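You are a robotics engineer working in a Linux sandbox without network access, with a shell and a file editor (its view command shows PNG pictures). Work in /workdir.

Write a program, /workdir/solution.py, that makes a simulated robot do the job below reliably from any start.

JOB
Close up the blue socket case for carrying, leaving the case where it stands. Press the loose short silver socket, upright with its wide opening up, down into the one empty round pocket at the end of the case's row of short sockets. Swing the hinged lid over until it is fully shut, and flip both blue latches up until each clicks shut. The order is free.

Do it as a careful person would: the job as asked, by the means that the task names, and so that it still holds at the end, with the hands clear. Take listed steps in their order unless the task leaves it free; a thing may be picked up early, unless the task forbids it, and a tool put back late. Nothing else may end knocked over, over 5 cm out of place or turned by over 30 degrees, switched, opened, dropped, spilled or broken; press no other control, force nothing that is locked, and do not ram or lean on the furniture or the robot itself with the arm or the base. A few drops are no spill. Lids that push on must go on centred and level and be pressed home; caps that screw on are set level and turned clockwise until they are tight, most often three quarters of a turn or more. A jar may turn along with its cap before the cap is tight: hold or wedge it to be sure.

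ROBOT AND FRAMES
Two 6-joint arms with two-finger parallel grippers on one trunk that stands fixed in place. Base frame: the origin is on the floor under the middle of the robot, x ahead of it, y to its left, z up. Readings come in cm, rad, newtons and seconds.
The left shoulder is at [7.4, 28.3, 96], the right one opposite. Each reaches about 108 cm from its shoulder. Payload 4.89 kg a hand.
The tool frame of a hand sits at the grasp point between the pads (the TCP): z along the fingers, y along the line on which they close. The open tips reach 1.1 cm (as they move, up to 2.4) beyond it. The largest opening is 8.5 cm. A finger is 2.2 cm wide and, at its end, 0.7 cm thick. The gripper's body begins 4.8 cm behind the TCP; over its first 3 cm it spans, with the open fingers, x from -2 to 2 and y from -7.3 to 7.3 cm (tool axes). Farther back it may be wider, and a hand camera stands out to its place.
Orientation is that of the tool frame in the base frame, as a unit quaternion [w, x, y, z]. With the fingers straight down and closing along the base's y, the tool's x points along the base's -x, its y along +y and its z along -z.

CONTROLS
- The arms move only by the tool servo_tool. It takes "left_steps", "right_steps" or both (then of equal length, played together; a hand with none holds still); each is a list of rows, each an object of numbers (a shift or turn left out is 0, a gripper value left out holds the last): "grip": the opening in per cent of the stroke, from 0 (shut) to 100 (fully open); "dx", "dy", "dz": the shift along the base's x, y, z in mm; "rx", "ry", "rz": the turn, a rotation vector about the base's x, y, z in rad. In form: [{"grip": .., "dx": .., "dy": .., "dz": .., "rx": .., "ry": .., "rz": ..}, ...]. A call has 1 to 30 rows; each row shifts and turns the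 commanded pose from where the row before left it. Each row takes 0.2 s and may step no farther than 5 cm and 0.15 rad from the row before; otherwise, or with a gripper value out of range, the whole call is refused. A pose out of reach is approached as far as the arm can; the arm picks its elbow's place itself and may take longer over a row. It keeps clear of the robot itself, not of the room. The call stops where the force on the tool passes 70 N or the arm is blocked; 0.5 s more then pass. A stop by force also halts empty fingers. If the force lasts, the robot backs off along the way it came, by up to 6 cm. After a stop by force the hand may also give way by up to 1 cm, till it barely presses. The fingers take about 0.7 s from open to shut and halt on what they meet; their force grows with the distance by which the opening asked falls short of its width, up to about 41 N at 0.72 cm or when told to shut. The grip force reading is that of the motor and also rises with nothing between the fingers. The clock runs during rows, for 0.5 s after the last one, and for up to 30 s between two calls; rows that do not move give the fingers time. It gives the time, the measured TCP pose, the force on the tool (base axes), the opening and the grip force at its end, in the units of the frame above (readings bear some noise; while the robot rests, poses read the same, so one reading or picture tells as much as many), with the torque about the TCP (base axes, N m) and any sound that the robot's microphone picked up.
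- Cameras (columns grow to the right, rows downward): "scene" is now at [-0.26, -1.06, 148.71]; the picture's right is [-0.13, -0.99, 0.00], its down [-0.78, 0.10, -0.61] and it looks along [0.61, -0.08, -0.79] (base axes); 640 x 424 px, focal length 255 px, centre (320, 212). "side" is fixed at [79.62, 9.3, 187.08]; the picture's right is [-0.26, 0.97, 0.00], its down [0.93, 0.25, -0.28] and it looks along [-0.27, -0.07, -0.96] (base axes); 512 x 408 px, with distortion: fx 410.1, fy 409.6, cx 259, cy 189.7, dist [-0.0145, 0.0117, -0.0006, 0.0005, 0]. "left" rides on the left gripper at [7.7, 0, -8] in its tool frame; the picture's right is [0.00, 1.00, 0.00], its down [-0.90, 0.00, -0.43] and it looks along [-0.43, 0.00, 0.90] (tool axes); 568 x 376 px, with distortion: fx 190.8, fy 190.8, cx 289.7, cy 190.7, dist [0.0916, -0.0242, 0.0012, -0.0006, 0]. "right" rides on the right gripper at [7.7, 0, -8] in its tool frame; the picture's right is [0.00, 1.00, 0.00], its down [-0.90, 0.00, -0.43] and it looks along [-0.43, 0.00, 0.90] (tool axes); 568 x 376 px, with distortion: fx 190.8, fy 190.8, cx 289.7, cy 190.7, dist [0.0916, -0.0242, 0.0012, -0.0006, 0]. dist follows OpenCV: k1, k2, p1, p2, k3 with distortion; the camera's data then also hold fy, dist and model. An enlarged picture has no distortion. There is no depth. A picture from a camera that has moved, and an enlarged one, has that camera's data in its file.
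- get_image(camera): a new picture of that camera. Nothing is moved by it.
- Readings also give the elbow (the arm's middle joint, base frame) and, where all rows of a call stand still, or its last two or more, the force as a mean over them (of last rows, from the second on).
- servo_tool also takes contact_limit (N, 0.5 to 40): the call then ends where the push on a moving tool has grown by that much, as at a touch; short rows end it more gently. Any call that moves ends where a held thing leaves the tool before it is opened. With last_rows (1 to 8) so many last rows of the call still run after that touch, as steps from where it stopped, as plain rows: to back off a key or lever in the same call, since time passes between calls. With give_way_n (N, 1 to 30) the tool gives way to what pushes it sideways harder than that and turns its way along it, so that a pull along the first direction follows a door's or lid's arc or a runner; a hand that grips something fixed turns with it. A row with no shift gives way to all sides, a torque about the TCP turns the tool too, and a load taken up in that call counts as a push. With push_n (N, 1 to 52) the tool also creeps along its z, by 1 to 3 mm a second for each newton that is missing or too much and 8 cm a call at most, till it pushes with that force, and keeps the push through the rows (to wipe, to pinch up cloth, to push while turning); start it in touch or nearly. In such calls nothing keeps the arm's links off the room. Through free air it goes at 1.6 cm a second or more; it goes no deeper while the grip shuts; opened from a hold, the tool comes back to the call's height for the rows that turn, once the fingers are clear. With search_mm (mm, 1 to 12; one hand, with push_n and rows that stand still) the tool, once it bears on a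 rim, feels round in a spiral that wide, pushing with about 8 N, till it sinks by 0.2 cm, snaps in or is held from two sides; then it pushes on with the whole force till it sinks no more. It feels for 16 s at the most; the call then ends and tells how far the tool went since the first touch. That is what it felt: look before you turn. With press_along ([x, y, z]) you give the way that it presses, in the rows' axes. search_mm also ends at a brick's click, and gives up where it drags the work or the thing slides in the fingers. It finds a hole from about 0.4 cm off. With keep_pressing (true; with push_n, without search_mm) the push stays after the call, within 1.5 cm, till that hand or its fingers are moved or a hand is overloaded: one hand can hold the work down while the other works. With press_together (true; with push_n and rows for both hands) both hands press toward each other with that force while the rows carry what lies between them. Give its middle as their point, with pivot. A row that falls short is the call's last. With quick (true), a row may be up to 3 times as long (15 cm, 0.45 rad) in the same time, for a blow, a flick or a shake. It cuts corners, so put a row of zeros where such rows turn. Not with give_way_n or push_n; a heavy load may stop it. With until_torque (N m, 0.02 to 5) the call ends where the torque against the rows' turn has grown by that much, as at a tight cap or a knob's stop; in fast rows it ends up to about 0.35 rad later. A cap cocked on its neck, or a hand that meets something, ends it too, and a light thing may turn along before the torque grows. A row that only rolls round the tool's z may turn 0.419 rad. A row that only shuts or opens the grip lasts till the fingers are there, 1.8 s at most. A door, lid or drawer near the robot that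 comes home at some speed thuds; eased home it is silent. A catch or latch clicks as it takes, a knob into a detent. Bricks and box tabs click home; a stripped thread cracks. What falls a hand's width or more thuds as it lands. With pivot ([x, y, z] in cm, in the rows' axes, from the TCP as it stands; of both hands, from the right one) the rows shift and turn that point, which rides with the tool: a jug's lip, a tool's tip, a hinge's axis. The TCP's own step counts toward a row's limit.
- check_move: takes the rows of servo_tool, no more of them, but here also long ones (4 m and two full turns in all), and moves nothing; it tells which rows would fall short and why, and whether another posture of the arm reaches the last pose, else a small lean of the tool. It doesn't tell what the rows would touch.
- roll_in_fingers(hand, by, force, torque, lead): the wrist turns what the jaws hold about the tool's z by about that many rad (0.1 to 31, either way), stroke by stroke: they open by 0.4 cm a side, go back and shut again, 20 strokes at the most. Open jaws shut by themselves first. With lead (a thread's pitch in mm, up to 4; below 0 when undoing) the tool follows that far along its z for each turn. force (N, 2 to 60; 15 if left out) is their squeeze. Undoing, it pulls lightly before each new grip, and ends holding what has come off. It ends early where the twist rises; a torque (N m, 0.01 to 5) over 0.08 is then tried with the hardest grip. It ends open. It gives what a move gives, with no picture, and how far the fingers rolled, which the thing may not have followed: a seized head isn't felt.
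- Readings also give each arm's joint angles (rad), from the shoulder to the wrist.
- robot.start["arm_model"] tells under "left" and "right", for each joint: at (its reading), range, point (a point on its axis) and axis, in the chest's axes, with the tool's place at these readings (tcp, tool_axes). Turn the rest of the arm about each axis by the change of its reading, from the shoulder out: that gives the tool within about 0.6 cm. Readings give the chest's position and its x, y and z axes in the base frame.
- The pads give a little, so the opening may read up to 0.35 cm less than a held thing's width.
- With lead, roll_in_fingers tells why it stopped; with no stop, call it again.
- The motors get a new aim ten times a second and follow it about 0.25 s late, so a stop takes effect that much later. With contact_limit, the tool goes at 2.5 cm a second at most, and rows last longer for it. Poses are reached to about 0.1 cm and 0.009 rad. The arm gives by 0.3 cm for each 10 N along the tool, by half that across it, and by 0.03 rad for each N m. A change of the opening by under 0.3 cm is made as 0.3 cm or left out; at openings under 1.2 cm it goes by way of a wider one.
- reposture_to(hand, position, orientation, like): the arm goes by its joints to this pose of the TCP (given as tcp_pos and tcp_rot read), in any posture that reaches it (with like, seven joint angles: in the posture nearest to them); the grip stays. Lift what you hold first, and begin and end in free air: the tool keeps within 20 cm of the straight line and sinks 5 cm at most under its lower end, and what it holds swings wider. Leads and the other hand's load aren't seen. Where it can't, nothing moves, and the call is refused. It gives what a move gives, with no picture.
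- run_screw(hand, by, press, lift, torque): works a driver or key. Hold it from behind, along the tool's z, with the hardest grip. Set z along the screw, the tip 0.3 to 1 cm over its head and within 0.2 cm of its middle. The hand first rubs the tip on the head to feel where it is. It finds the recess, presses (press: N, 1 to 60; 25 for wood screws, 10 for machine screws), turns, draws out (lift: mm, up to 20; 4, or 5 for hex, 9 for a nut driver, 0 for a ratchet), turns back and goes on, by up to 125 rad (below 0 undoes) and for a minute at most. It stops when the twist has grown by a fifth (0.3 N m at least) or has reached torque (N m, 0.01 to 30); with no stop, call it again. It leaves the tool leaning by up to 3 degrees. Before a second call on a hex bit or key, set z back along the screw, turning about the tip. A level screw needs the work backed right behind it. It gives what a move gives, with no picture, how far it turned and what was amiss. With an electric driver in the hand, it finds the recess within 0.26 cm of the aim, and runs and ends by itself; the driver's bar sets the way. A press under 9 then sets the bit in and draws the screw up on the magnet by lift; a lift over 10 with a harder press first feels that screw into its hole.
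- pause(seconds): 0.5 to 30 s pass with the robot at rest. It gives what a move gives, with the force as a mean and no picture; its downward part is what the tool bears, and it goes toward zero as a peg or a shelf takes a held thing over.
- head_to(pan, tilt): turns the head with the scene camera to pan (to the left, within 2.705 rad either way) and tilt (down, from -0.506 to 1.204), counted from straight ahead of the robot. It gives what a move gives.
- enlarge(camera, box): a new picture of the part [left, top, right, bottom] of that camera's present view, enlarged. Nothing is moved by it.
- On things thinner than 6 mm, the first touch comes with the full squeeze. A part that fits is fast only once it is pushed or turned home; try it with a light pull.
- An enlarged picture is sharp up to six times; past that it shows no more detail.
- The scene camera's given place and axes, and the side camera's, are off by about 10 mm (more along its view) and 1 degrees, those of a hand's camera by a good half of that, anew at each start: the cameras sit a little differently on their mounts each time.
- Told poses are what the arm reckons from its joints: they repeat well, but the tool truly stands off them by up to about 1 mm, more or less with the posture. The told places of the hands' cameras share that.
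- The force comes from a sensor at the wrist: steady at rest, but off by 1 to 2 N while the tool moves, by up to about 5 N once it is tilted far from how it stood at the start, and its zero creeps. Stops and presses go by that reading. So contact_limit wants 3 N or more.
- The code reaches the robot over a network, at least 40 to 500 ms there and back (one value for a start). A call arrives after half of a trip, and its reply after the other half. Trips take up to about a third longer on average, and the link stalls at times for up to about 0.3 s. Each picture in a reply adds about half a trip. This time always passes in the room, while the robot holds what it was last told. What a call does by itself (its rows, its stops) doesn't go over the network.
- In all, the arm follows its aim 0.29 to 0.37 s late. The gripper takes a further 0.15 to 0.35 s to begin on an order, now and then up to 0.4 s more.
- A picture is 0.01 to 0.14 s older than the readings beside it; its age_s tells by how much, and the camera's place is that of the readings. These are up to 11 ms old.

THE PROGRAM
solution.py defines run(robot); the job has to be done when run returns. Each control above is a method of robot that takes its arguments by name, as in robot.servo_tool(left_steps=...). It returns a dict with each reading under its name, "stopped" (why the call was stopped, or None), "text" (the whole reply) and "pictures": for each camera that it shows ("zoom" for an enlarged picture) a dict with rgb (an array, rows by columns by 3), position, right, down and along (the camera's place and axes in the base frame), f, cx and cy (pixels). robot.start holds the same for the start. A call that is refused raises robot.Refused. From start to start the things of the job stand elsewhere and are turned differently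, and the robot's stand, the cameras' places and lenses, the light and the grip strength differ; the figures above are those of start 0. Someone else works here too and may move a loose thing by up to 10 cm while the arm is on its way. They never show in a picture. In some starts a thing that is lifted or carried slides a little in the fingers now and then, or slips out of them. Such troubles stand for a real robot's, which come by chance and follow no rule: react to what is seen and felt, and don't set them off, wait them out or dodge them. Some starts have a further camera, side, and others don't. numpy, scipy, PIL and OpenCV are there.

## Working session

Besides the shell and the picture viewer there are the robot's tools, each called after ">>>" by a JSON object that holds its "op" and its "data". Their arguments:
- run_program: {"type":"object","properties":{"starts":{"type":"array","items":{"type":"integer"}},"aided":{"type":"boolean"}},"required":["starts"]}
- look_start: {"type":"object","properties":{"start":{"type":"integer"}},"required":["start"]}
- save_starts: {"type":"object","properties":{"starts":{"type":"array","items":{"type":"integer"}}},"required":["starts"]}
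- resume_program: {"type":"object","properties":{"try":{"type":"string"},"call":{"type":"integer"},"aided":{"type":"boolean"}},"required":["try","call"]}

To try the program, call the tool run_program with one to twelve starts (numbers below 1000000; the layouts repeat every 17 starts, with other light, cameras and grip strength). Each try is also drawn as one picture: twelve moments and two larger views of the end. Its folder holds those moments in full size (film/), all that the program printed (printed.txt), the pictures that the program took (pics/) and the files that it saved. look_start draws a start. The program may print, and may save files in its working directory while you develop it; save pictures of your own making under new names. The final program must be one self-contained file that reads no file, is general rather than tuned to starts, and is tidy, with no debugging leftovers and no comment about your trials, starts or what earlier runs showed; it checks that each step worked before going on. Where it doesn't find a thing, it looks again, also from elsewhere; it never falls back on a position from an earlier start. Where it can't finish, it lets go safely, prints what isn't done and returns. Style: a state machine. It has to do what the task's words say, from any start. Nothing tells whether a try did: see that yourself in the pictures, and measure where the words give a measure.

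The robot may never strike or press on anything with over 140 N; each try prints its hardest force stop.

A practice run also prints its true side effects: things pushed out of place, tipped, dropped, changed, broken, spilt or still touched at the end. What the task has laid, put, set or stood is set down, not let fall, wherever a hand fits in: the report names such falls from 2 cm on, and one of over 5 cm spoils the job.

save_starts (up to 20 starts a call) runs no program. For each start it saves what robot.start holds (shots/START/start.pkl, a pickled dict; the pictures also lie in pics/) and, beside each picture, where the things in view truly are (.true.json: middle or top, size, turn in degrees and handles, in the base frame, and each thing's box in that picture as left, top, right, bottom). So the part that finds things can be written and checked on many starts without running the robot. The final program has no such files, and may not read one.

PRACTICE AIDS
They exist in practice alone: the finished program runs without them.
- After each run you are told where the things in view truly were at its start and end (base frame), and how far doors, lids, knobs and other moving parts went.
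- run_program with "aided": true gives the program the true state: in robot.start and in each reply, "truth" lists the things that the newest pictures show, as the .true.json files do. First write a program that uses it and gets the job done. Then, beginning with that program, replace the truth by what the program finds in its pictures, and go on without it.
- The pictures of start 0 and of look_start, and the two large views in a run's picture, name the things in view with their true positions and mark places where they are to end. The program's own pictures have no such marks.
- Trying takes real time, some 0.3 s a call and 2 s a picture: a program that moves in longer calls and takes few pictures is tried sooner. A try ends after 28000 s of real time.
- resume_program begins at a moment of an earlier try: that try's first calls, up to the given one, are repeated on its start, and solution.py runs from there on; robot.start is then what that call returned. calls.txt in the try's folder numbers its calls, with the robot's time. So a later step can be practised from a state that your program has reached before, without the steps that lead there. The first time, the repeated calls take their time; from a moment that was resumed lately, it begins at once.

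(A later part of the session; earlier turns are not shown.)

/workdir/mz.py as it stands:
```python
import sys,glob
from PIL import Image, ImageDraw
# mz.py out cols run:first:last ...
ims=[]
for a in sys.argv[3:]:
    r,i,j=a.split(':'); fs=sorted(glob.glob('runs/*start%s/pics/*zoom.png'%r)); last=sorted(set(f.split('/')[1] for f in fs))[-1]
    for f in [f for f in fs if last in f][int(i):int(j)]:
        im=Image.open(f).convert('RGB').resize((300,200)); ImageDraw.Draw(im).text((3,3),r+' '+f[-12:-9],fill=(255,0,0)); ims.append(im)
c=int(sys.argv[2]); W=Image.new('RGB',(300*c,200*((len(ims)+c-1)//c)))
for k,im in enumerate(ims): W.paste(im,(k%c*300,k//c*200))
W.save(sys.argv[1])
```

View /workdir/tmp/a.png

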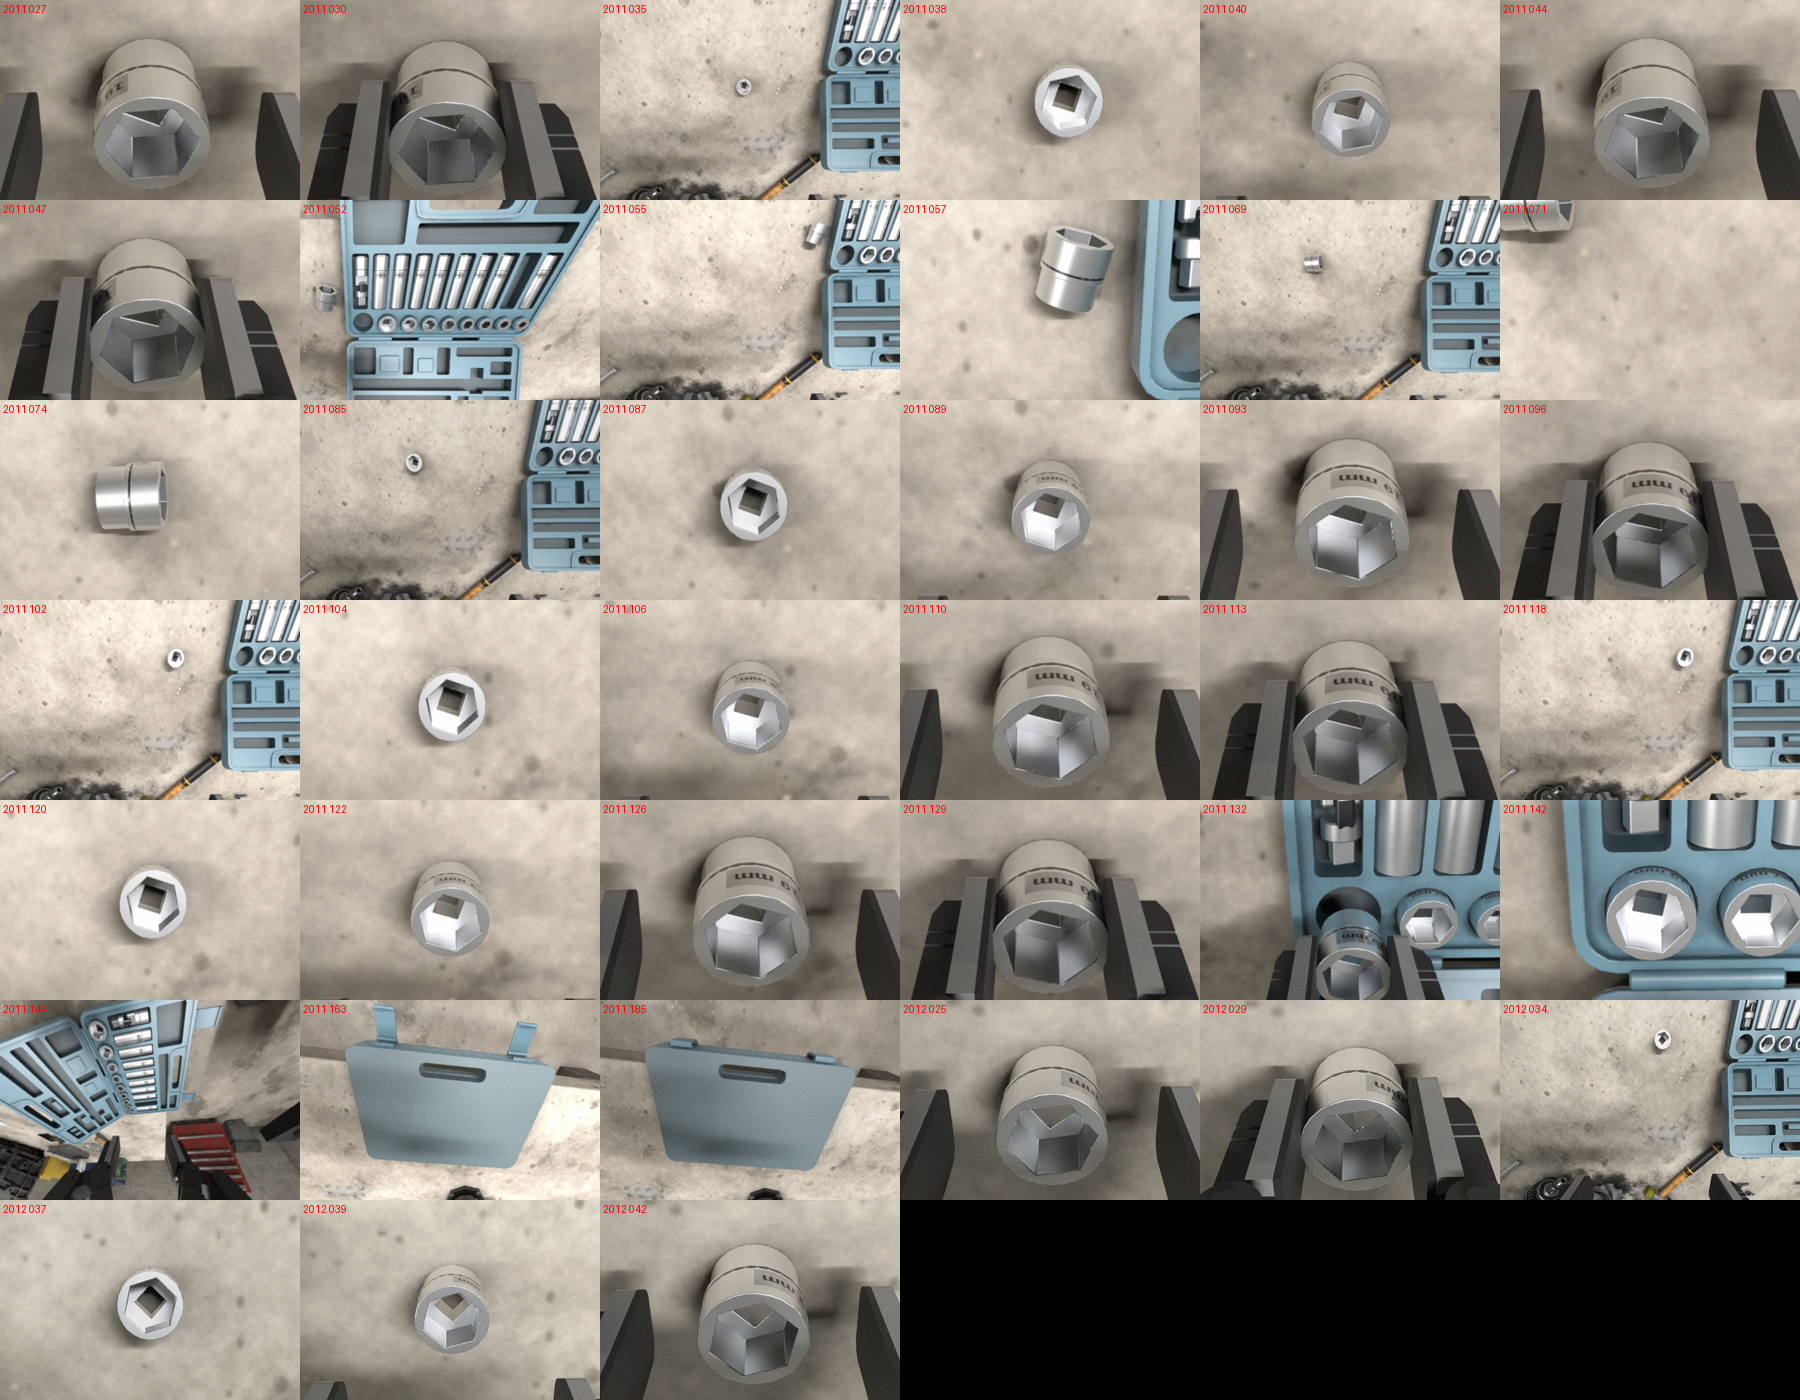

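>>> {"op": "run_program", "data": {"starts": [3100,3101,3102,3103,3104,3105,3106,3107,3108,3109,3110,3111], "aided": false}}

```text
start 3100: the program ran to its end; ended at 151 s after 74 calls; force stops 0; side effects: none; picture: runs/044_start3100/film.png
truly, at the start (base frame, cm): 19 mm socket middle [75.0, -16.8, 79.3], turned -142.0 degrees; 19 mm socket pocket top [75.6, -2.6, 78.6], turned -47.0 degrees; socket case lid middle [86.3, 8.2, 84.0], turned to 147.7 degrees (shut 0.0, open 181.0); left case latch middle [58.4, 17.0, 79.4], turned to 80.8 degrees (shut 0.0, open 85.0); right case latch middle [58.5, -1.0, 79.4], turned to 80.8 degrees (shut 0.0, open 85.0)
truly, at the end (base frame, cm): 19 mm socket middle [75.7, -2.6, 79.9], turned -139.0 degrees; 19 mm socket pocket top [75.6, -2.6, 78.6], turned -47.0 degrees; socket case lid middle [69.2, 8.0, 82.6], turned to -0.0 degrees (shut 0.0, open 181.0); left case latch middle [60.1, 17.1, 81.1], turned to 0.0 degrees (shut 0.0, open 85.0); right case latch middle [60.3, -0.9, 81.1], turned to 0.0 degrees (shut 0.0, open 85.0)
truly, parts that move: socket case lid turns from 0 (shut) to 181 (open) degrees: 147.7 at the start, -0 to 147.7 on the way, -0 at the end; left case latch turns from 0 (shut) to 85 (open) degrees: 80.8 at the start, 0 to 81.1 on the way, 0 at the end; right case latch turns from 0 (shut) to 85 (open) degrees: 80.8 at the start, 0 to 81 on the way, 0 at the end
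The socket is seated and the case is latched.

start 3101: the program ran to its end; ended at 146 s after 73 calls; force stops 0; side effects: none; picture: runs/044_start3101/film.png
truly, at the start (base frame, cm): 19 mm socket middle [77.4, -11.2, 79.3], turned -171.0 degrees; 19 mm socket pocket top [75.6, 2.4, 78.6], turned -47.0 degrees; socket case lid middle [86.3, 13.2, 84.0], turned to 147.7 degrees (shut 0.0, open 181.0); left case latch middle [58.4, 22.0, 79.4], turned to 80.8 degrees (shut 0.0, open 85.0); right case latch middle [58.5, 4.0, 79.4], turned to 80.8 degrees (shut 0.0, open 85.0)
truly, at the end (base frame, cm): 19 mm socket middle [75.7, 2.5, 79.9], turned -157.0 degrees; 19 mm socket pocket top [75.6, 2.4, 78.6], turned -47.0 degrees; socket case lid middle [69.2, 13.0, 82.6], turned to -0.0 degrees (shut 0.0, open 181.0); left case latch middle [60.1, 22.1, 81.1], turned to 0.0 degrees (shut 0.0, open 85.0); right case latch middle [60.3, 4.1, 81.1], turned to 0.0 degrees (shut 0.0, open 85.0)
truly, parts that move: socket case lid turns from 0 (shut) to 181 (open) degrees: 147.7 at the start, -0 to 147.7 on the way, -0 at the end; left case latch turns from 0 (shut) to 85 (open) degrees: 80.8 at the start, 0 to 81 on the way, 0 at the end; right case latch turns from 0 (shut) to 85 (open) degrees: 80.8 at the start, 0 to 81 on the way, 0 at the end
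The socket is seated and the case is latched.

start 3102: the program ran to its end; ended at 153 s after 74 calls; force stops 0; side effects: none; picture: runs/044_start3102/film.png
truly, at the start (base frame, cm): 19 mm socket middle [75.4, -29.7, 79.3], turned -172.0 degrees; 19 mm socket pocket top [75.6, 7.4, 78.6], turned -47.0 degrees; socket case lid middle [86.3, 18.2, 84.0], turned to 147.7 degrees (shut 0.0, open 181.0); left case latch middle [58.4, 27.0, 79.4], turned to 80.8 degrees (shut 0.0, open 85.0); right case latch middle [58.5, 9.0, 79.4], turned to 80.8 degrees (shut 0.0, open 85.0)
truly, at the end (base frame, cm): 19 mm socket middle [75.6, 7.4, 79.9], turned -167.0 degrees; 19 mm socket pocket top [75.7, 7.4, 78.6], turned -47.0 degrees; socket case lid middle [69.2, 18.0, 82.6], turned to -0.0 degrees (shut 0.0, open 181.0); left case latch middle [60.1, 27.1, 81.1], turned to 0.0 degrees (shut 0.0, open 85.0); right case latch middle [60.3, 9.1, 81.1], turned to 0.0 degrees (shut 0.0, open 85.0)
truly, parts that move: socket case lid turns from 0 (shut) to 181 (open) degrees: 147.7 at the start, -0 to 147.7 on the way, -0 at the end; left case latch turns from 0 (shut) to 85 (open) degrees: 80.8 at the start, 0 to 81.1 on the way, 0 at the end; right case latch turns from 0 (shut) to 85 (open) degrees: 80.8 at the start, 0 to 81 on the way, 0 at the end; fourth gear turns from 0 (shut) to 360 (open) degrees: 0.5 at the start, 0.5 to 0.5 on the way, 0.5 at the end; synchro sleeve slides from -5 (shut) to 5 (open) mm: 0.1 at the start, 0.1 to 0.1 on the way, 0.1 at the end; third gear turns from 0 (shut) to 360 (open) degrees: 0.3 at the start, 0.3 to 0.3 on the way, 0.3 at the end
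The socket is seated and the case is latched.

start 3103: the program ran to its end; ended at 152 s after 72 calls; force stops 0; side effects: none; picture: runs/044_start3103/film.png
truly, at the start (base frame, cm): 19 mm socket middle [72.7, -33.3, 79.3], turned -167.0 degrees; 19 mm socket pocket top [70.6, -2.6, 78.6], turned -47.0 degrees; socket case lid middle [81.3, 8.2, 84.0], turned to 147.7 degrees (shut 0.0, open 181.0); left case latch middle [53.4, 17.0, 79.4], turned to 80.8 degrees (shut 0.0, open 85.0); right case latch middle [53.5, -1.0, 79.4], turned to 80.8 degrees (shut 0.0, open 85.0)
truly, at the end (base frame, cm): 19 mm socket middle [70.7, -2.6, 79.9], turned -161.0 degrees; 19 mm socket pocket top [70.7, -2.6, 78.6], turned -47.0 degrees; socket case lid middle [64.2, 8.0, 82.6], turned to -0.0 degrees (shut 0.0, open 181.0); left case latch middle [55.1, 17.1, 81.1], turned to 0.0 degrees (shut 0.0, open 85.0); right case latch middle [55.3, -0.9, 81.1], turned to 0.0 degrees (shut 0.0, open 85.0)
truly, parts that move: socket case lid turns from 0 (shut) to 181 (open) degrees: 147.7 at the start, -0 to 147.7 on the way, -0 at the end; left case latch turns from 0 (shut) to 85 (open) degrees: 80.8 at the start, 0 to 81.1 on the way, 0 at the end; right case latch turns from 0 (shut) to 85 (open) degrees: 80.8 at the start, 0 to 81 on the way, 0 at the end; fourth gear turns from 0 (shut) to 360 (open) degrees: 0.5 at the start, 0.5 to 0.5 on the way, 0.5 at the end; synchro sleeve slides from -5 (shut) to 5 (open) mm: 0.1 at the start, 0.1 to 0.1 on the way, 0.1 at the end
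The socket is seated and the case is latched.

start 3104: the program ran to its end; ended at 160 s after 72 calls; force stops 0; side effects: none; picture: runs/044_start3104/film.png
truly, at the start (base frame, cm): 19 mm socket middle [93.0, -34.0, 79.3], turned -83.0 degrees; 19 mm socket pocket top [75.6, -2.6, 78.6], turned -47.0 degrees; socket case lid middle [86.3, 8.2, 84.0], turned to 147.7 degrees (shut 0.0, open 181.0); left case latch middle [58.4, 17.0, 79.4], turned to 80.8 degrees (shut 0.0, open 85.0); right case latch middle [58.5, -1.0, 79.4], turned to 80.8 degrees (shut 0.0, open 85.0)
truly, at the end (base frame, cm): 19 mm socket middle [75.7, -2.5, 79.9], turned -82.0 degrees; 19 mm socket pocket top [75.6, -2.5, 78.6], turned -47.0 degrees; socket case lid middle [69.2, 8.1, 82.6], turned to -0.0 degrees (shut 0.0, open 181.0); left case latch middle [60.1, 17.1, 81.1], turned to 0.0 degrees (shut 0.0, open 85.0); right case latch middle [60.3, -0.9, 81.1], turned to 0.0 degrees (shut 0.0, open 85.0)
truly, parts that move: socket case lid turns from 0 (shut) to 181 (open) degrees: 147.7 at the start, -0 to 147.7 on the way, -0 at the end; left case latch turns from 0 (shut) to 85 (open) degrees: 80.8 at the start, 0 to 81 on the way, 0 at the end; right case latch turns from 0 (shut) to 85 (open) degrees: 80.8 at the start, 0 to 81 on the way, 0 at the end; fourth gear turns from 0 (shut) to 360 (open) degrees: 0.5 at the start, 0.5 to 0.5 on the way, 0.5 at the end; synchro sleeve slides from -5 (shut) to 5 (open) mm: 0.1 at the start, 0.1 to 0.1 on the way, 0.1 at the end; third gear turns from 0 (shut) to 360 (open) degrees: 0.3 at the start, 0.3 to 0.3 on the way, 0.3 at the end
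The socket is seated and the case is latched.

start 3105: the program ran to its end; ended at 148 s after 74 calls; force stops 0; side effects: none; picture: runs/044_start3105/film.png
truly, at the start (base frame, cm): 19 mm socket middle [78.4, -9.8, 79.3], turned 109.0 degrees; 19 mm socket pocket top [70.6, 2.4, 78.6], turned -47.0 degrees; socket case lid middle [81.3, 13.2, 84.0], turned to 147.7 degrees (shut 0.0, open 181.0); left case latch middle [53.4, 22.0, 79.4], turned to 80.8 degrees (shut 0.0, open 85.0); right case latch middle [53.5, 4.0, 79.4], turned to 80.8 degrees (shut 0.0, open 85.0); 8 mm deep socket middle [65.4, 24.3, 79.6], turned -89.0 degrees; 9 mm deep socket middle [65.4, 19.3, 79.6], turned -90.0 degrees
truly, at the end (base frame, cm): 19 mm socket middle [70.6, 2.4, 79.9], turned 102.0 degrees; 19 mm socket pocket top [70.7, 2.5, 78.6], turned -47.0 degrees; socket case lid middle [64.2, 13.1, 82.6], turned to -0.0 degrees (shut 0.0, open 181.0); left case latch middle [55.1, 22.1, 81.1], turned to 0.0 degrees (shut 0.0, open 85.0); right case latch middle [55.3, 4.1, 81.1], turned to 0.0 degrees (shut 0.0, open 85.0)
truly, parts that move: socket case lid turns from 0 (shut) to 181 (open) degrees: 147.7 at the start, -0 to 147.7 on the way, -0 at the end; left case latch turns from 0 (shut) to 85 (open) degrees: 80.8 at the start, 0 to 81.1 on the way, 0 at the end; right case latch turns from 0 (shut) to 85 (open) degrees: 80.8 at the start, 0 to 81 on the way, 0 at the end
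The socket is seated and the case is latched.

start 3106: the program ran to its end; ended at 171 s after 86 calls; force stops 0; side effects: none; picture: runs/044_start3106/film.png
truly, at the start (base frame, cm): 19 mm socket middle [76.8, -18.6, 79.3], turned -53.0 degrees; 19 mm socket pocket top [75.6, 2.4, 78.6], turned -47.0 degrees; socket case lid middle [86.3, 13.2, 84.0], turned to 147.7 degrees (shut 0.0, open 181.0); left case latch middle [58.4, 22.0, 79.4], turned to 80.8 degrees (shut 0.0, open 85.0); right case latch middle [58.5, 4.0, 79.4], turned to 80.8 degrees (shut 0.0, open 85.0)
truly, at the end (base frame, cm): 19 mm socket middle [75.7, 2.4, 79.9], turned -49.0 degrees; 19 mm socket pocket top [75.6, 2.5, 78.6], turned -47.0 degrees; socket case lid middle [69.2, 13.1, 82.6], turned to -0.0 degrees (shut 0.0, open 181.0); left case latch middle [60.1, 22.1, 81.1], turned to 0.0 degrees (shut 0.0, open 85.0); right case latch middle [60.3, 4.1, 81.1], turned to 0.0 degrees (shut 0.0, open 85.0)
truly, parts that move: socket case lid turns from 0 (shut) to 181 (open) degrees: 147.7 at the start, -0 to 147.7 on the way, -0 at the end; left case latch turns from 0 (shut) to 85 (open) degrees: 80.8 at the start, 0 to 81 on the way, 0 at the end; right case latch turns from 0 (shut) to 85 (open) degrees: 80.8 at the start, 0 to 81 on the way, 0 at the end
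The socket is seated and the case is latched.

start 3107: the program ran to its end; ended at 182 s after 102 calls; force stops 0; side effects: none; picture: runs/044_start3107/film.png
truly, at the start (base frame, cm): 19 mm socket middle [95.7, -17.4, 79.3], turned 143.0 degrees; 19 mm socket pocket top [75.6, 7.4, 78.6], turned -47.0 degrees; socket case lid middle [86.3, 18.2, 84.0], turned to 147.7 degrees (shut 0.0, open 181.0); left case latch middle [58.4, 27.0, 79.4], turned to 80.8 degrees (shut 0.0, open 85.0); right case latch middle [58.5, 9.0, 79.4], turned to 80.8 degrees (shut 0.0, open 85.0); 8 mm deep socket middle [70.4, 29.2, 79.6], turned -89.0 degrees; 9 mm deep socket middle [70.4, 24.3, 79.6], turned -90.0 degrees; 10 mm deep socket middle [70.4, 21.7, 79.6], turned -90.0 degrees; 11 mm deep socket middle [70.4, 19.3, 79.6], turned -89.0 degrees; 8 mm socket middle [75.4, 29.5, 79.9], turned -89.0 degrees; 9 mm socket middle [75.4, 27.0, 79.9], turned -89.0 degrees; socket case middle [69.2, 18.1, 79.3], turned -89.0 degrees; 12 mm deep socket middle [70.5, 16.8, 79.6], turned -90.0 degrees; 10 mm socket middle [75.4, 24.5, 79.9], turned -89.0 degrees
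truly, at the end (base frame, cm): 19 mm socket middle [75.6, 7.4, 79.9], turned 160.0 degrees; 19 mm socket pocket top [75.6, 7.4, 78.6], turned -47.0 degrees; socket case lid middle [69.2, 18.0, 82.6], turned to -0.0 degrees (shut 0.0, open 181.0); left case latch middle [60.1, 27.1, 81.1], turned to 0.0 degrees (shut 0.0, open 85.0); right case latch middle [60.3, 9.1, 81.1], turned to 0.0 degrees (shut 0.0, open 85.0)
truly, parts that move: socket case lid turns from 0 (shut) to 181 (open) degrees: 147.7 at the start, -0 to 147.7 on the way, -0 at the end; left case latch turns from 0 (shut) to 85 (open) degrees: 80.8 at the start, 0 to 81.1 on the way, 0 at the end; right case latch turns from 0 (shut) to 85 (open) degrees: 80.8 at the start, 0 to 81 on the way, 0 at the end; fourth gear turns from 0 (shut) to 360 (open) degrees: 0.5 at the start, 0.5 to 0.5 on the way, 0.5 at the end; synchro sleeve slides from -5 (shut) to 5 (open) mm: 0.1 at the start, 0.1 to 0.1 on the way, 0.1 at the end; third gear turns from 0 (shut) to 360 (open) degrees: 0.3 at the start, 0.3 to 0.3 on the way, 0.3 at the end
The socket is seated and the case is latched.

start 3108: the program ran to its end; ended at 156 s after 74 calls; force stops 0; side effects: none; picture: runs/044_start3108/film.png
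truly, at the start (base frame, cm): 19 mm socket middle [87.6, -20.8, 79.3], turned -5.0 degrees; 19 mm socket pocket top [70.6, 2.4, 78.6], turned -47.0 degrees; socket case lid middle [81.3, 13.2, 84.0], turned to 147.7 degrees (shut 0.0, open 181.0); left case latch middle [53.4, 22.0, 79.4], turned to 80.8 degrees (shut 0.0, open 85.0); right case latch middle [53.5, 4.0, 79.4], turned to 80.8 degrees (shut 0.0, open 85.0); universal joint middle [65.4, 2.1, 79.6], turned -89.0 degrees
truly, at the end (base frame, cm): 19 mm socket middle [70.6, 2.4, 79.9], turned -9.0 degrees; 19 mm socket pocket top [70.7, 2.5, 78.6], turned -47.0 degrees; socket case lid middle [64.2, 13.0, 82.6], turned to -0.0 degrees (shut 0.0, open 181.0); left case latch middle [55.1, 22.1, 81.1], turned to 0.0 degrees (shut 0.0, open 85.0); right case latch middle [55.3, 4.1, 81.1], turned to 0.0 degrees (shut 0.0, open 85.0)
truly, parts that move: socket case lid turns from 0 (shut) to 181 (open) degrees: 147.7 at the start, -0 to 147.7 on the way, -0 at the end; left case latch turns from 0 (shut) to 85 (open) degrees: 80.8 at the start, 0 to 81.1 on the way, 0 at the end; right case latch turns from 0 (shut) to 85 (open) degrees: 80.8 at the start, 0 to 81 on the way, 0 at the end; fourth gear turns from 0 (shut) to 360 (open) degrees: 0.5 at the start, 0.5 to 0.5 on the way, 0.5 at the end; synchro sleeve slides from -5 (shut) to 5 (open) mm: 0.1 at the start, 0.1 to 0.1 on the way, 0.1 at the end
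The socket is seated and the case is latched.

start 3109: the program ran to its end; ended at 148 s after 74 calls; force stops 0; side effects: none; picture: runs/044_start3109/film.png
truly, at the start (base frame, cm): 19 mm socket middle [70.5, -29.0, 79.3], turned -112.0 degrees; 19 mm socket pocket top [70.6, 2.4, 78.6], turned -47.0 degrees; socket case lid middle [81.3, 13.2, 84.0], turned to 147.7 degrees (shut 0.0, open 181.0); left case latch middle [53.4, 22.0, 79.4], turned to 80.8 degrees (shut 0.0, open 85.0); right case latch middle [53.5, 4.0, 79.4], turned to 80.8 degrees (shut 0.0, open 85.0)
truly, at the end (base frame, cm): 19 mm socket middle [70.7, 2.4, 79.9], turned -104.0 degrees; 19 mm socket pocket top [70.7, 2.4, 78.6], turned -47.0 degrees; socket case lid middle [64.2, 13.0, 82.6], turned to -0.0 degrees (shut 0.0, open 181.0); left case latch middle [55.1, 22.1, 81.1], turned to 0.0 degrees (shut 0.0, open 85.0); right case latch middle [55.3, 4.1, 81.1], turned to 0.0 degrees (shut 0.0, open 85.0)
truly, parts that move: socket case lid turns from 0 (shut) to 181 (open) degrees: 147.7 at the start, -0 to 147.7 on the way, -0 at the end; left case latch turns from 0 (shut) to 85 (open) degrees: 80.8 at the start, 0 to 81.1 on the way, 0 at the end; right case latch turns from 0 (shut) to 85 (open) degrees: 80.8 at the start, 0 to 81 on the way, 0 at the end; fourth gear turns from 0 (shut) to 360 (open) degrees: 0.5 at the start, 0.5 to 0.5 on the way, 0.5 at the end; synchro sleeve slides from -5 (shut) to 5 (open) mm: 0.1 at the start, 0.1 to 0.1 on the way, 0.1 at the end
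The socket is seated and the case is latched.

start 3110: the program ran to its end; ended at 147 s after 72 calls; force stops 0; side effects: none; picture: runs/044_start3110/film.png
truly, at the start (base frame, cm): 19 mm socket middle [90.4, -12.1, 79.3], turned -77.0 degrees; 19 mm socket pocket top [80.6, 7.4, 78.6], turned -47.0 degrees; socket case lid middle [91.3, 18.2, 84.0], turned to 147.7 degrees (shut 0.0, open 181.0); left case latch middle [63.4, 27.0, 79.4], turned to 80.8 degrees (shut 0.0, open 85.0); right case latch middle [63.5, 9.0, 79.4], turned to 80.8 degrees (shut 0.0, open 85.0)
truly, at the end (base frame, cm): 19 mm socket middle [80.6, 7.4, 79.9], turned -70.0 degrees; 19 mm socket pocket top [80.6, 7.4, 78.6], turned -47.0 degrees; socket case lid middle [74.2, 18.0, 82.6], turned to -0.0 degrees (shut 0.0, open 181.0); left case latch middle [65.1, 27.1, 81.1], turned to 0.0 degrees (shut 0.0, open 85.0); right case latch middle [65.3, 9.1, 81.1], turned to 0.0 degrees (shut 0.0, open 85.0)
truly, parts that move: socket case lid turns from 0 (shut) to 181 (open) degrees: 147.7 at the start, -0 to 147.7 on the way, -0 at the end; left case latch turns from 0 (shut) to 85 (open) degrees: 80.8 at the start, 0 to 81.1 on the way, 0 at the end; right case latch turns from 0 (shut) to 85 (open) degrees: 80.8 at the start, 0 to 81 on the way, 0 at the end
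The socket is seated and the case is latched.

start 3111: the program ran to its end; ended at 177 s after 74 calls; force stops 0; side effects: none; picture: runs/044_start3111/film.png
truly, at the start (base frame, cm): 19 mm socket middle [73.7, -32.2, 79.3], turned -90.0 degrees; 19 mm socket pocket top [70.6, 2.4, 78.6], turned -47.0 degrees; socket case lid middle [81.3, 13.2, 84.0], turned to 147.7 degrees (shut 0.0, open 181.0); left case latch middle [53.4, 22.0, 79.4], turned to 80.8 degrees (shut 0.0, open 85.0); right case latch middle [53.5, 4.0, 79.4], turned to 80.8 degrees (shut 0.0, open 85.0)
truly, at the end (base frame, cm): 19 mm socket middle [70.7, 2.4, 79.9], turned -90.0 degrees; 19 mm socket pocket top [70.6, 2.4, 78.6], turned -47.0 degrees; socket case lid middle [64.2, 13.0, 82.6], turned to -0.0 degrees (shut 0.0, open 181.0); left case latch middle [55.1, 22.1, 81.1], turned to 0.0 degrees (shut 0.0, open 85.0); right case latch middle [55.3, 4.1, 81.1], turned to 0.0 degrees (shut 0.0, open 85.0)
truly, parts that move: socket case lid turns from 0 (shut) to 181 (open) degrees: 147.7 at the start, -0 to 147.7 on the way, -0 at the end; left case latch turns from 0 (shut) to 85 (open) degrees: 80.8 at the start, 0 to 81.1 on the way, 0 at the end; right case latch turns from 0 (shut) to 85 (open) degrees: 80.8 at the start, 0 to 81 on the way, 0 at the end; fourth gear turns from 0 (shut) to 360 (open) degrees: 0.5 at the start, 0.5 to 0.5 on the way, 0.5 at the end; synchro sleeve slides from -5 (shut) to 5 (open) mm: 0.1 at the start, 0.1 to 0.1 on the way, 0.1 at the end; third gear turns from 0 (shut) to 360 (open) degrees: 0.3 at the start, 0.3 to 0.3 on the way, 0.3 at the end
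The socket is seated and the case is latched.
```

>>> {"op": "run_program", "data": {"starts": [48211,48212,48213,48214,48215,48216,48217,48218,48219,48220,48221,48222], "aided": false}}

```text
start 48211: the program ran to its end; ended at 165 s after 74 calls; force stops 0; side effects: none; picture: runs/045_start48211/film.png
truly, at the start (base frame, cm): 19 mm socket middle [90.4, -12.1, 79.3], turned -77.0 degrees; 19 mm socket pocket top [80.6, 7.4, 78.6], turned -47.0 degrees; socket case lid middle [91.3, 18.2, 84.0], turned to 147.7 degrees (shut 0.0, open 181.0); left case latch middle [63.4, 27.0, 79.4], turned to 80.8 degrees (shut 0.0, open 85.0); right case latch middle [63.5, 9.0, 79.4], turned to 80.8 degrees (shut 0.0, open 85.0)
truly, at the end (base frame, cm): 19 mm socket middle [80.7, 7.3, 79.9], turned -70.0 degrees; 19 mm socket pocket top [80.7, 7.5, 78.6], turned -47.0 degrees; socket case lid middle [74.2, 18.0, 82.6], turned to -0.0 degrees (shut 0.0, open 181.0); left case latch middle [65.1, 27.1, 81.1], turned to 0.0 degrees (shut 0.0, open 85.0); right case latch middle [65.3, 9.1, 81.1], turned to 0.0 degrees (shut 0.0, open 85.0)
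truly, parts that move: socket case lid turns from 0 (shut) to 181 (open) degrees: 147.7 at the start, -0 to 147.7 on the way, -0 at the end; left case latch turns from 0 (shut) to 85 (open) degrees: 80.8 at the start, 0 to 81.1 on the way, 0 at the end; right case latch turns from 0 (shut) to 85 (open) degrees: 80.8 at the start, 0 to 81 on the way, 0 at the end
The socket is seated and the case is latched.

start 48212: the program ran to its end; ended at 146 s after 73 calls; force stops 0; side effects: none; picture: runs/045_start48212/film.png
truly, at the start (base frame, cm): 19 mm socket middle [73.7, -32.2, 79.3], turned -90.0 degrees; 19 mm socket pocket top [70.6, 2.4, 78.6], turned -47.0 degrees; socket case lid middle [81.3, 13.2, 84.0], turned to 147.7 degrees (shut 0.0, open 181.0); left case latch middle [53.4, 22.0, 79.4], turned to 80.8 degrees (shut 0.0, open 85.0); right case latch middle [53.5, 4.0, 79.4], turned to 80.8 degrees (shut 0.0, open 85.0)
truly, at the end (base frame, cm): 19 mm socket middle [70.7, 2.4, 79.9], turned -90.0 degrees; 19 mm socket pocket top [70.7, 2.5, 78.6], turned -47.0 degrees; socket case lid middle [64.2, 13.0, 82.6], turned to -0.0 degrees (shut 0.0, open 181.0); left case latch middle [55.1, 22.1, 81.1], turned to 0.0 degrees (shut 0.0, open 85.0); right case latch middle [55.3, 4.1, 81.1], turned to 0.0 degrees (shut 0.0, open 85.0)
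truly, parts that move: socket case lid turns from 0 (shut) to 181 (open) degrees: 147.7 at the start, -0 to 147.7 on the way, -0 at the end; left case latch turns from 0 (shut) to 85 (open) degrees: 80.8 at the start, 0 to 81.1 on the way, 0 at the end; right case latch turns from 0 (shut) to 85 (open) degrees: 80.8 at the start, 0 to 81 on the way, 0 at the end; fourth gear turns from 0 (shut) to 360 (open) degrees: 0.5 at the start, 0.5 to 0.5 on the way, 0.5 at the end; synchro sleeve slides from -5 (shut) to 5 (open) mm: 0.1 at the start, 0.1 to 0.1 on the way, 0.1 at the end; third gear turns from 0 (shut) to 360 (open) degrees: 0.3 at the start, 0.3 to 0.3 on the way, 0.3 at the end
The socket is seated and the case is latched.

start 48213: the program ran to its end; ended at 152 s after 74 calls; force stops 0; side effects: none; picture: runs/045_start48213/film.png
truly, at the start (base frame, cm): 19 mm socket middle [93.7, -13.6, 79.3], turned 174.0 degrees; 19 mm socket pocket top [80.6, 2.4, 78.6], turned -47.0 degrees; socket case lid middle [91.3, 13.2, 84.0], turned to 147.7 degrees (shut 0.0, open 181.0); left case latch middle [63.4, 22.0, 79.4], turned to 80.8 degrees (shut 0.0, open 85.0); right case latch middle [63.5, 4.0, 79.4], turned to 80.8 degrees (shut 0.0, open 85.0)
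truly, at the end (base frame, cm): 19 mm socket middle [80.7, 2.4, 79.9], turned 178.0 degrees; 19 mm socket pocket top [80.7, 2.4, 78.6], turned -47.0 degrees; socket case lid middle [74.2, 13.0, 82.6], turned to -0.0 degrees (shut 0.0, open 181.0); left case latch middle [65.1, 22.1, 81.1], turned to 0.0 degrees (shut 0.0, open 85.0); right case latch middle [65.3, 4.1, 81.1], turned to 0.0 degrees (shut 0.0, open 85.0)
truly, parts that move: socket case lid turns from 0 (shut) to 181 (open) degrees: 147.7 at the start, -0 to 147.7 on the way, -0 at the end; left case latch turns from 0 (shut) to 85 (open) degrees: 80.8 at the start, 0 to 81.1 on the way, 0 at the end; right case latch turns from 0 (shut) to 85 (open) degrees: 80.8 at the start, 0 to 81 on the way, 0 at the end
The socket is seated and the case is latched.

start 48214: the program ran to its end; ended at 173 s after 73 calls; force stops 0; side effects: none; picture: runs/045_start48214/film.png
truly, at the start (base frame, cm): 19 mm socket middle [86.1, -18.3, 79.3], turned -153.0 degrees; 19 mm socket pocket top [75.6, 2.4, 78.6], turned -47.0 degrees; socket case lid middle [86.3, 13.2, 84.0], turned to 147.7 degrees (shut 0.0, open 181.0); left case latch middle [58.4, 22.0, 79.4], turned to 80.8 degrees (shut 0.0, open 85.0); right case latch middle [58.5, 4.0, 79.4], turned to 80.8 degrees (shut 0.0, open 85.0)
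truly, at the end (base frame, cm): 19 mm socket middle [75.7, 2.4, 79.9], turned -154.0 degrees; 19 mm socket pocket top [75.6, 2.4, 78.6], turned -47.0 degrees; socket case lid middle [69.2, 13.0, 82.6], turned to -0.0 degrees (shut 0.0, open 181.0); left case latch middle [60.1, 22.1, 81.1], turned to 0.0 degrees (shut 0.0, open 85.0); right case latch middle [60.3, 4.1, 81.1], turned to 0.0 degrees (shut 0.0, open 85.0)
truly, parts that move: socket case lid turns from 0 (shut) to 181 (open) degrees: 147.7 at the start, -0 to 147.7 on the way, -0 at the end; left case latch turns from 0 (shut) to 85 (open) degrees: 80.8 at the start, 0 to 81.1 on the way, 0 at the end; right case latch turns from 0 (shut) to 85 (open) degrees: 80.8 at the start, 0 to 81 on the way, 0 at the end; fourth gear turns from 0 (shut) to 360 (open) degrees: 0.5 at the start, 0.5 to 0.5 on the way, 0.5 at the end
The socket is seated and the case is latched.

start 48215: the program ran to its end; ended at 162 s after 74 calls; force stops 0; side effects: none; picture: runs/045_start48215/film.png
truly, at the start (base frame, cm): 19 mm socket middle [75.0, -21.4, 79.3], turned -3.0 degrees; 19 mm socket pocket top [70.6, 2.4, 78.6], turned -47.0 degrees; socket case lid middle [81.3, 13.2, 84.0], turned to 147.7 degrees (shut 0.0, open 181.0); left case latch middle [53.4, 22.0, 79.4], turned to 80.8 degrees (shut 0.0, open 85.0); right case latch middle [53.5, 4.0, 79.4], turned to 80.8 degrees (shut 0.0, open 85.0); 8 mm deep socket middle [65.4, 24.3, 79.6], turned -89.0 degrees; 8 mm socket middle [70.4, 24.5, 79.9], turned -89.0 degrees; 9 mm socket middle [70.4, 22.0, 79.9], turned -89.0 degrees; 9 mm deep socket middle [65.4, 19.3, 79.6], turned -90.0 degrees; 10 mm socket middle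 [70.4, 19.5, 79.9], turned -89.0 degrees; 10 mm deep socket middle [65.4, 16.8, 79.6], turned -90.0 degrees; 11 mm socket middle [70.5, 17.0, 79.9], turned -89.0 degrees; 11 mm deep socket middle [65.4, 14.4, 79.6], turned -89.0 degrees
truly, at the end (base frame, cm): 19 mm socket middle [70.7, 2.4, 79.9], turned -6.0 degrees; 19 mm socket pocket top [70.7, 2.5, 78.6], turned -47.0 degrees; socket case lid middle [64.2, 13.1, 82.6], turned to -0.0 degrees (shut 0.0, open 181.0); left case latch middle [55.1, 22.1, 81.1], turned to 0.0 degrees (shut 0.0, open 85.0); right case latch middle [55.3, 4.1, 81.1], turned to 0.0 degrees (shut 0.0, open 85.0)
truly, parts that move: socket case lid turns from 0 (shut) to 181 (open) degrees: 147.7 at the start, -0 to 147.7 on the way, -0 at the end; left case latch turns from 0 (shut) to 85 (open) degrees: 80.8 at the start, 0 to 81.1 on the way, 0 at the end; right case latch turns from 0 (shut) to 85 (open) degrees: 80.8 at the start, 0 to 81 on the way, 0 at the end; fourth gear turns from 0 (shut) to 360 (open) degrees: 0.5 at the start, 0.5 to 0.5 on the way, 0.5 at the end
The socket is seated and the case is latched.

start 48216: the program ran to its end; ended at 179 s after 73 calls; force stops 0; side effects: none; picture: runs/045_start48216/film.png
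truly, at the start (base frame, cm): 19 mm socket middle [83.7, -17.1, 79.3], turned -103.0 degrees; 19 mm socket pocket top [80.6, 2.4, 78.6], turned -47.0 degrees; socket case lid middle [91.3, 13.2, 84.0], turned to 147.7 degrees (shut 0.0, open 181.0); left case latch middle [63.4, 22.0, 79.4], turned to 80.8 degrees (shut 0.0, open 85.0); right case latch middle [63.5, 4.0, 79.4], turned to 80.8 degrees (shut 0.0, open 85.0)
truly, at the end (base frame, cm): 19 mm socket middle [80.7, 2.5, 79.9], turned -107.0 degrees; 19 mm socket pocket top [80.7, 2.4, 78.6], turned -47.0 degrees; socket case lid middle [74.2, 13.0, 82.6], turned to -0.0 degrees (shut 0.0, open 181.0); left case latch middle [65.1, 22.1, 81.1], turned to 0.0 degrees (shut 0.0, open 85.0); right case latch middle [65.3, 4.1, 81.1], turned to 0.0 degrees (shut 0.0, open 85.0)
truly, parts that move: socket case lid turns from 0 (shut) to 181 (open) degrees: 147.7 at the start, -0 to 147.7 on the way, -0 at the end; left case latch turns from 0 (shut) to 85 (open) degrees: 80.8 at the start, 0 to 81.1 on the way, 0 at the end; right case latch turns from 0 (shut) to 85 (open) degrees: 80.8 at the start, 0 to 81 on the way, 0 at the end
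The socket is seated and the case is latched.

start 48217: the program ran to its end; ended at 157 s after 73 calls; force stops 0; side effects: none; picture: runs/045_start48217/film.png
truly, at the start (base frame, cm): 19 mm socket middle [80.9, -20.5, 79.3], turned -25.0 degrees; 19 mm socket pocket top [75.6, -2.6, 78.6], turned -47.0 degrees; socket case lid middle [86.3, 8.2, 84.0], turned to 147.7 degrees (shut 0.0, open 181.0); left case latch middle [58.4, 17.0, 79.4], turned to 80.8 degrees (shut 0.0, open 85.0); right case latch middle [58.5, -1.0, 79.4], turned to 80.8 degrees (shut 0.0, open 85.0)
truly, at the end (base frame, cm): 19 mm socket middle [75.7, -2.6, 79.9], turned -21.0 degrees; 19 mm socket pocket top [75.6, -2.6, 78.6], turned -47.0 degrees; socket case lid middle [69.2, 8.0, 82.6], turned to -0.0 degrees (shut 0.0, open 181.0); left case latch middle [60.1, 17.1, 81.1], turned to 0.0 degrees (shut 0.0, open 85.0); right case latch middle [60.3, -0.9, 81.1], turned to 0.0 degrees (shut 0.0, open 85.0)
truly, parts that move: socket case lid turns from 0 (shut) to 181 (open) degrees: 147.7 at the start, -0 to 147.7 on the way, -0 at the end; left case latch turns from 0 (shut) to 85 (open) degrees: 80.8 at the start, 0 to 81.1 on the way, 0 at the end; right case latch turns from 0 (shut) to 85 (open) degrees: 80.8 at the start, 0 to 81 on the way, 0 at the end
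The socket is seated and the case is latched.

start 48218: the program ran to its end; ended at 144 s after 74 calls; force stops 0; side effects: none; picture: runs/045_start48218/film.png
truly, at the start (base frame, cm): 19 mm socket middle [75.0, -16.8, 79.3], turned -142.0 degrees; 19 mm socket pocket top [75.6, -2.6, 78.6], turned -47.0 degrees; socket case lid middle [86.3, 8.2, 84.0], turned to 147.7 degrees (shut 0.0, open 181.0); left case latch middle [58.4, 17.0, 79.4], turned to 80.8 degrees (shut 0.0, open 85.0); right case latch middle [58.5, -1.0, 79.4], turned to 80.8 degrees (shut 0.0, open 85.0)
truly, at the end (base frame, cm): 19 mm socket middle [75.7, -2.6, 79.9], turned -136.0 degrees; 19 mm socket pocket top [75.6, -2.6, 78.6], turned -47.0 degrees; socket case lid middle [69.2, 8.0, 82.6], turned to -0.0 degrees (shut 0.0, open 181.0); left case latch middle [60.1, 17.1, 81.1], turned to 0.0 degrees (shut 0.0, open 85.0); right case latch middle [60.3, -0.9, 81.1], turned to 0.0 degrees (shut 0.0, open 85.0)
truly, parts that move: socket case lid turns from 0 (shut) to 181 (open) degrees: 147.7 at the start, -0 to 147.7 on the way, -0 at the end; left case latch turns from 0 (shut) to 85 (open) degrees: 80.8 at the start, 0 to 81.1 on the way, 0 at the end; right case latch turns from 0 (shut) to 85 (open) degrees: 80.8 at the start, 0 to 81 on the way, 0 at the end
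The socket is seated and the case is latched.

start 48219: the program ran to its end; ended at 146 s after 74 calls; force stops 0; side effects: none; picture: runs/045_start48219/film.png
truly, at the start (base frame, cm): 19 mm socket middle [77.4, -11.2, 79.3], turned -171.0 degrees; 19 mm socket pocket top [75.6, 2.4, 78.6], turned -47.0 degrees; socket case lid middle [86.3, 13.2, 84.0], turned to 147.7 degrees (shut 0.0, open 181.0); left case latch middle [58.4, 22.0, 79.4], turned to 80.8 degrees (shut 0.0, open 85.0); right case latch middle [58.5, 4.0, 79.4], turned to 80.8 degrees (shut 0.0, open 85.0)
truly, at the end (base frame, cm): 19 mm socket middle [75.7, 2.4, 79.9], turned -159.0 degrees; 19 mm socket pocket top [75.7, 2.5, 78.6], turned -47.0 degrees; socket case lid middle [69.2, 13.0, 82.6], turned to -0.0 degrees (shut 0.0, open 181.0); left case latch middle [60.1, 22.1, 81.1], turned to 0.0 degrees (shut 0.0, open 85.0); right case latch middle [60.3, 4.1, 81.1], turned to 0.0 degrees (shut 0.0, open 85.0)
truly, parts that move: socket case lid turns from 0 (shut) to 181 (open) degrees: 147.7 at the start, -0 to 147.7 on the way, -0 at the end; left case latch turns from 0 (shut) to 85 (open) degrees: 80.8 at the start, 0 to 81.1 on the way, 0 at the end; right case latch turns from 0 (shut) to 85 (open) degrees: 80.8 at the start, 0 to 81 on the way, 0 at the end
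The socket is seated and the case is latched.

start 48220: the program ran to its end; ended at 184 s after 102 calls; force stops 0; side effects: none; picture: runs/045_start48220/film.png
truly, at the start (base frame, cm): 19 mm socket middle [75.4, -29.7, 79.3], turned -172.0 degrees; 19 mm socket pocket top [75.6, 7.4, 78.6], turned -47.0 degrees; socket case lid middle [86.3, 18.2, 84.0], turned to 147.7 degrees (shut 0.0, open 181.0); left case latch middle [58.4, 27.0, 79.4], turned to 80.8 degrees (shut 0.0, open 85.0); right case latch middle [58.5, 9.0, 79.4], turned to 80.8 degrees (shut 0.0, open 85.0)
truly, at the end (base frame, cm): 19 mm socket middle [75.7, 7.5, 79.9], turned -136.0 degrees; 19 mm socket pocket top [75.6, 7.5, 78.6], turned -47.0 degrees; socket case lid middle [69.2, 18.1, 82.6], turned to -0.0 degrees (shut 0.0, open 181.0); left case latch middle [60.1, 27.1, 81.1], turned to 0.0 degrees (shut 0.0, open 85.0); right case latch middle [60.3, 9.1, 81.1], turned to 0.0 degrees (shut 0.0, open 85.0)
truly, parts that move: socket case lid turns from 0 (shut) to 181 (open) degrees: 147.7 at the start, -0 to 147.7 on the way, -0 at the end; left case latch turns from 0 (shut) to 85 (open) degrees: 80.8 at the start, 0 to 81.1 on the way, 0 at the end; right case latch turns from 0 (shut) to 85 (open) degrees: 80.8 at the start, 0 to 81 on the way, 0 at the end; fourth gear turns from 0 (shut) to 360 (open) degrees: 0.5 at the start, 0.5 to 0.5 on the way, 0.5 at the end; synchro sleeve slides from -5 (shut) to 5 (open) mm: 0.1 at the start, 0.1 to 0.1 on the way, 0.1 at the end
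The socket is seated and the case is latched.

start 48221: the program ran to its end; ended at 154 s after 74 calls; force stops 0; side effects: none; picture: runs/045_start48221/film.png
truly, at the start (base frame, cm): 19 mm socket middle [72.7, -33.3, 79.3], turned -167.0 degrees; 19 mm socket pocket top [70.6, -2.6, 78.6], turned -47.0 degrees; socket case lid middle [81.3, 8.2, 84.0], turned to 147.7 degrees (shut 0.0, open 181.0); left case latch middle [53.4, 17.0, 79.4], turned to 80.8 degrees (shut 0.0, open 85.0); right case latch middle [53.5, -1.0, 79.4], turned to 80.8 degrees (shut 0.0, open 85.0)
truly, at the end (base frame, cm): 19 mm socket middle [70.6, -2.6, 79.9], turned -163.0 degrees; 19 mm socket pocket top [70.6, -2.6, 78.6], turned -47.0 degrees; socket case lid middle [64.2, 8.0, 82.6], turned to -0.0 degrees (shut 0.0, open 181.0); left case latch middle [55.1, 17.1, 81.1], turned to 0.0 degrees (shut 0.0, open 85.0); right case latch middle [55.3, -0.9, 81.1], turned to 0.0 degrees (shut 0.0, open 85.0)
truly, parts that move: socket case lid turns from 0 (shut) to 181 (open) degrees: 147.7 at the start, -0 to 147.7 on the way, -0 at the end; left case latch turns from 0 (shut) to 85 (open) degrees: 80.8 at the start, 0 to 81.1 on the way, 0 at the end; right case latch turns from 0 (shut) to 85 (open) degrees: 80.8 at the start, 0 to 81 on the way, 0 at the end; fourth gear turns from 0 (shut) to 360 (open) degrees: 0.5 at the start, 0.5 to 0.5 on the way, 0.5 at the end; synchro sleeve slides from -5 (shut) to 5 (open) mm: 0.1 at the start, 0.1 to 0.1 on the way, 0.1 at the end; third gear turns from 0 (shut) to 360 (open) degrees: 0.3 at the start, 0.3 to 0.3 on the way, 0.3 at the end
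The socket is seated and the case is latched.

start 48222: the program ran to its end; ended at 159 s after 74 calls; force stops 0; side effects: none; picture: runs/045_start48222/film.png
truly, at the start (base frame, cm): 19 mm socket middle [93.0, -34.0, 79.3], turned -83.0 degrees; 19 mm socket pocket top [75.6, -2.6, 78.6], turned -47.0 degrees; socket case lid middle [86.3, 8.2, 84.0], turned to 147.7 degrees (shut 0.0, open 181.0); left case latch middle [58.4, 17.0, 79.4], turned to 80.8 degrees (shut 0.0, open 85.0); right case latch middle [58.5, -1.0, 79.4], turned to 80.8 degrees (shut 0.0, open 85.0)
truly, at the end (base frame, cm): 19 mm socket middle [75.7, -2.6, 79.9], turned -82.0 degrees; 19 mm socket pocket top [75.6, -2.6, 78.6], turned -47.0 degrees; socket case lid middle [69.2, 8.0, 82.6], turned to -0.0 degrees (shut 0.0, open 181.0); left case latch middle [60.1, 17.1, 81.1], turned to 0.0 degrees (shut 0.0, open 85.0); right case latch middle [60.3, -0.9, 81.1], turned to 0.0 degrees (shut 0.0, open 85.0)
truly, parts that move: socket case lid turns from 0 (shut) to 181 (open) degrees: 147.7 at the start, -0 to 147.7 on the way, -0 at the end; left case latch turns from 0 (shut) to 85 (open) degrees: 80.8 at the start, 0 to 81.1 on the way, 0 at the end; right case latch turns from 0 (shut) to 85 (open) degrees: 80.8 at the start, 0 to 81 on the way, 0 at the end; fourth gear turns from 0 (shut) to 360 (open) degrees: 0.5 at the start, 0.5 to 0.5 on the way, 0.5 at the end; synchro sleeve slides from -5 (shut) to 5 (open) mm: 0.1 at the start, 0.1 to 0.1 on the way, 0.1 at the end; third gear turns from 0 (shut) to 360 (open) degrees: 0.3 at the start, 0.3 to 0.3 on the way, 0.3 at the end
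The socket is seated and the case is latched.
```

```bash
cd /workdir && for r in runs/04[1-5]*; do echo -n "${r##*start}:$(grep -c enlarge $r/calls.txt) "; done; echo; md5sum solution.py runs/04[1-5]*/solution.py | cut -c1-32 | sort | uniq -c; python3 mz.py tmp/a.png 6 3106:8:14 3107:8:20 48220:8:20
```

```text
2000:21 2001:14 2002:14 2003:19 2004:14 2005:15 2006:14 2007:14 2008:14 2009:14 2010:21 2011:40 2012:19 2013:14 2014:14 2015:14 2016:14 3100:14 3101:14 3102:14 3103:14 3104:14 3105:14 3106:19 3107:24 3108:14 3109:14 3110:14 3111:14 48211:14 48212:14 48213:14 48214:14 48215:14 48216:14 48217:14 48218:14 48219:14 48220:25 48221:14 48222:14 
     42 c3fb8574cad803cc14f2c87a9ae67065
```

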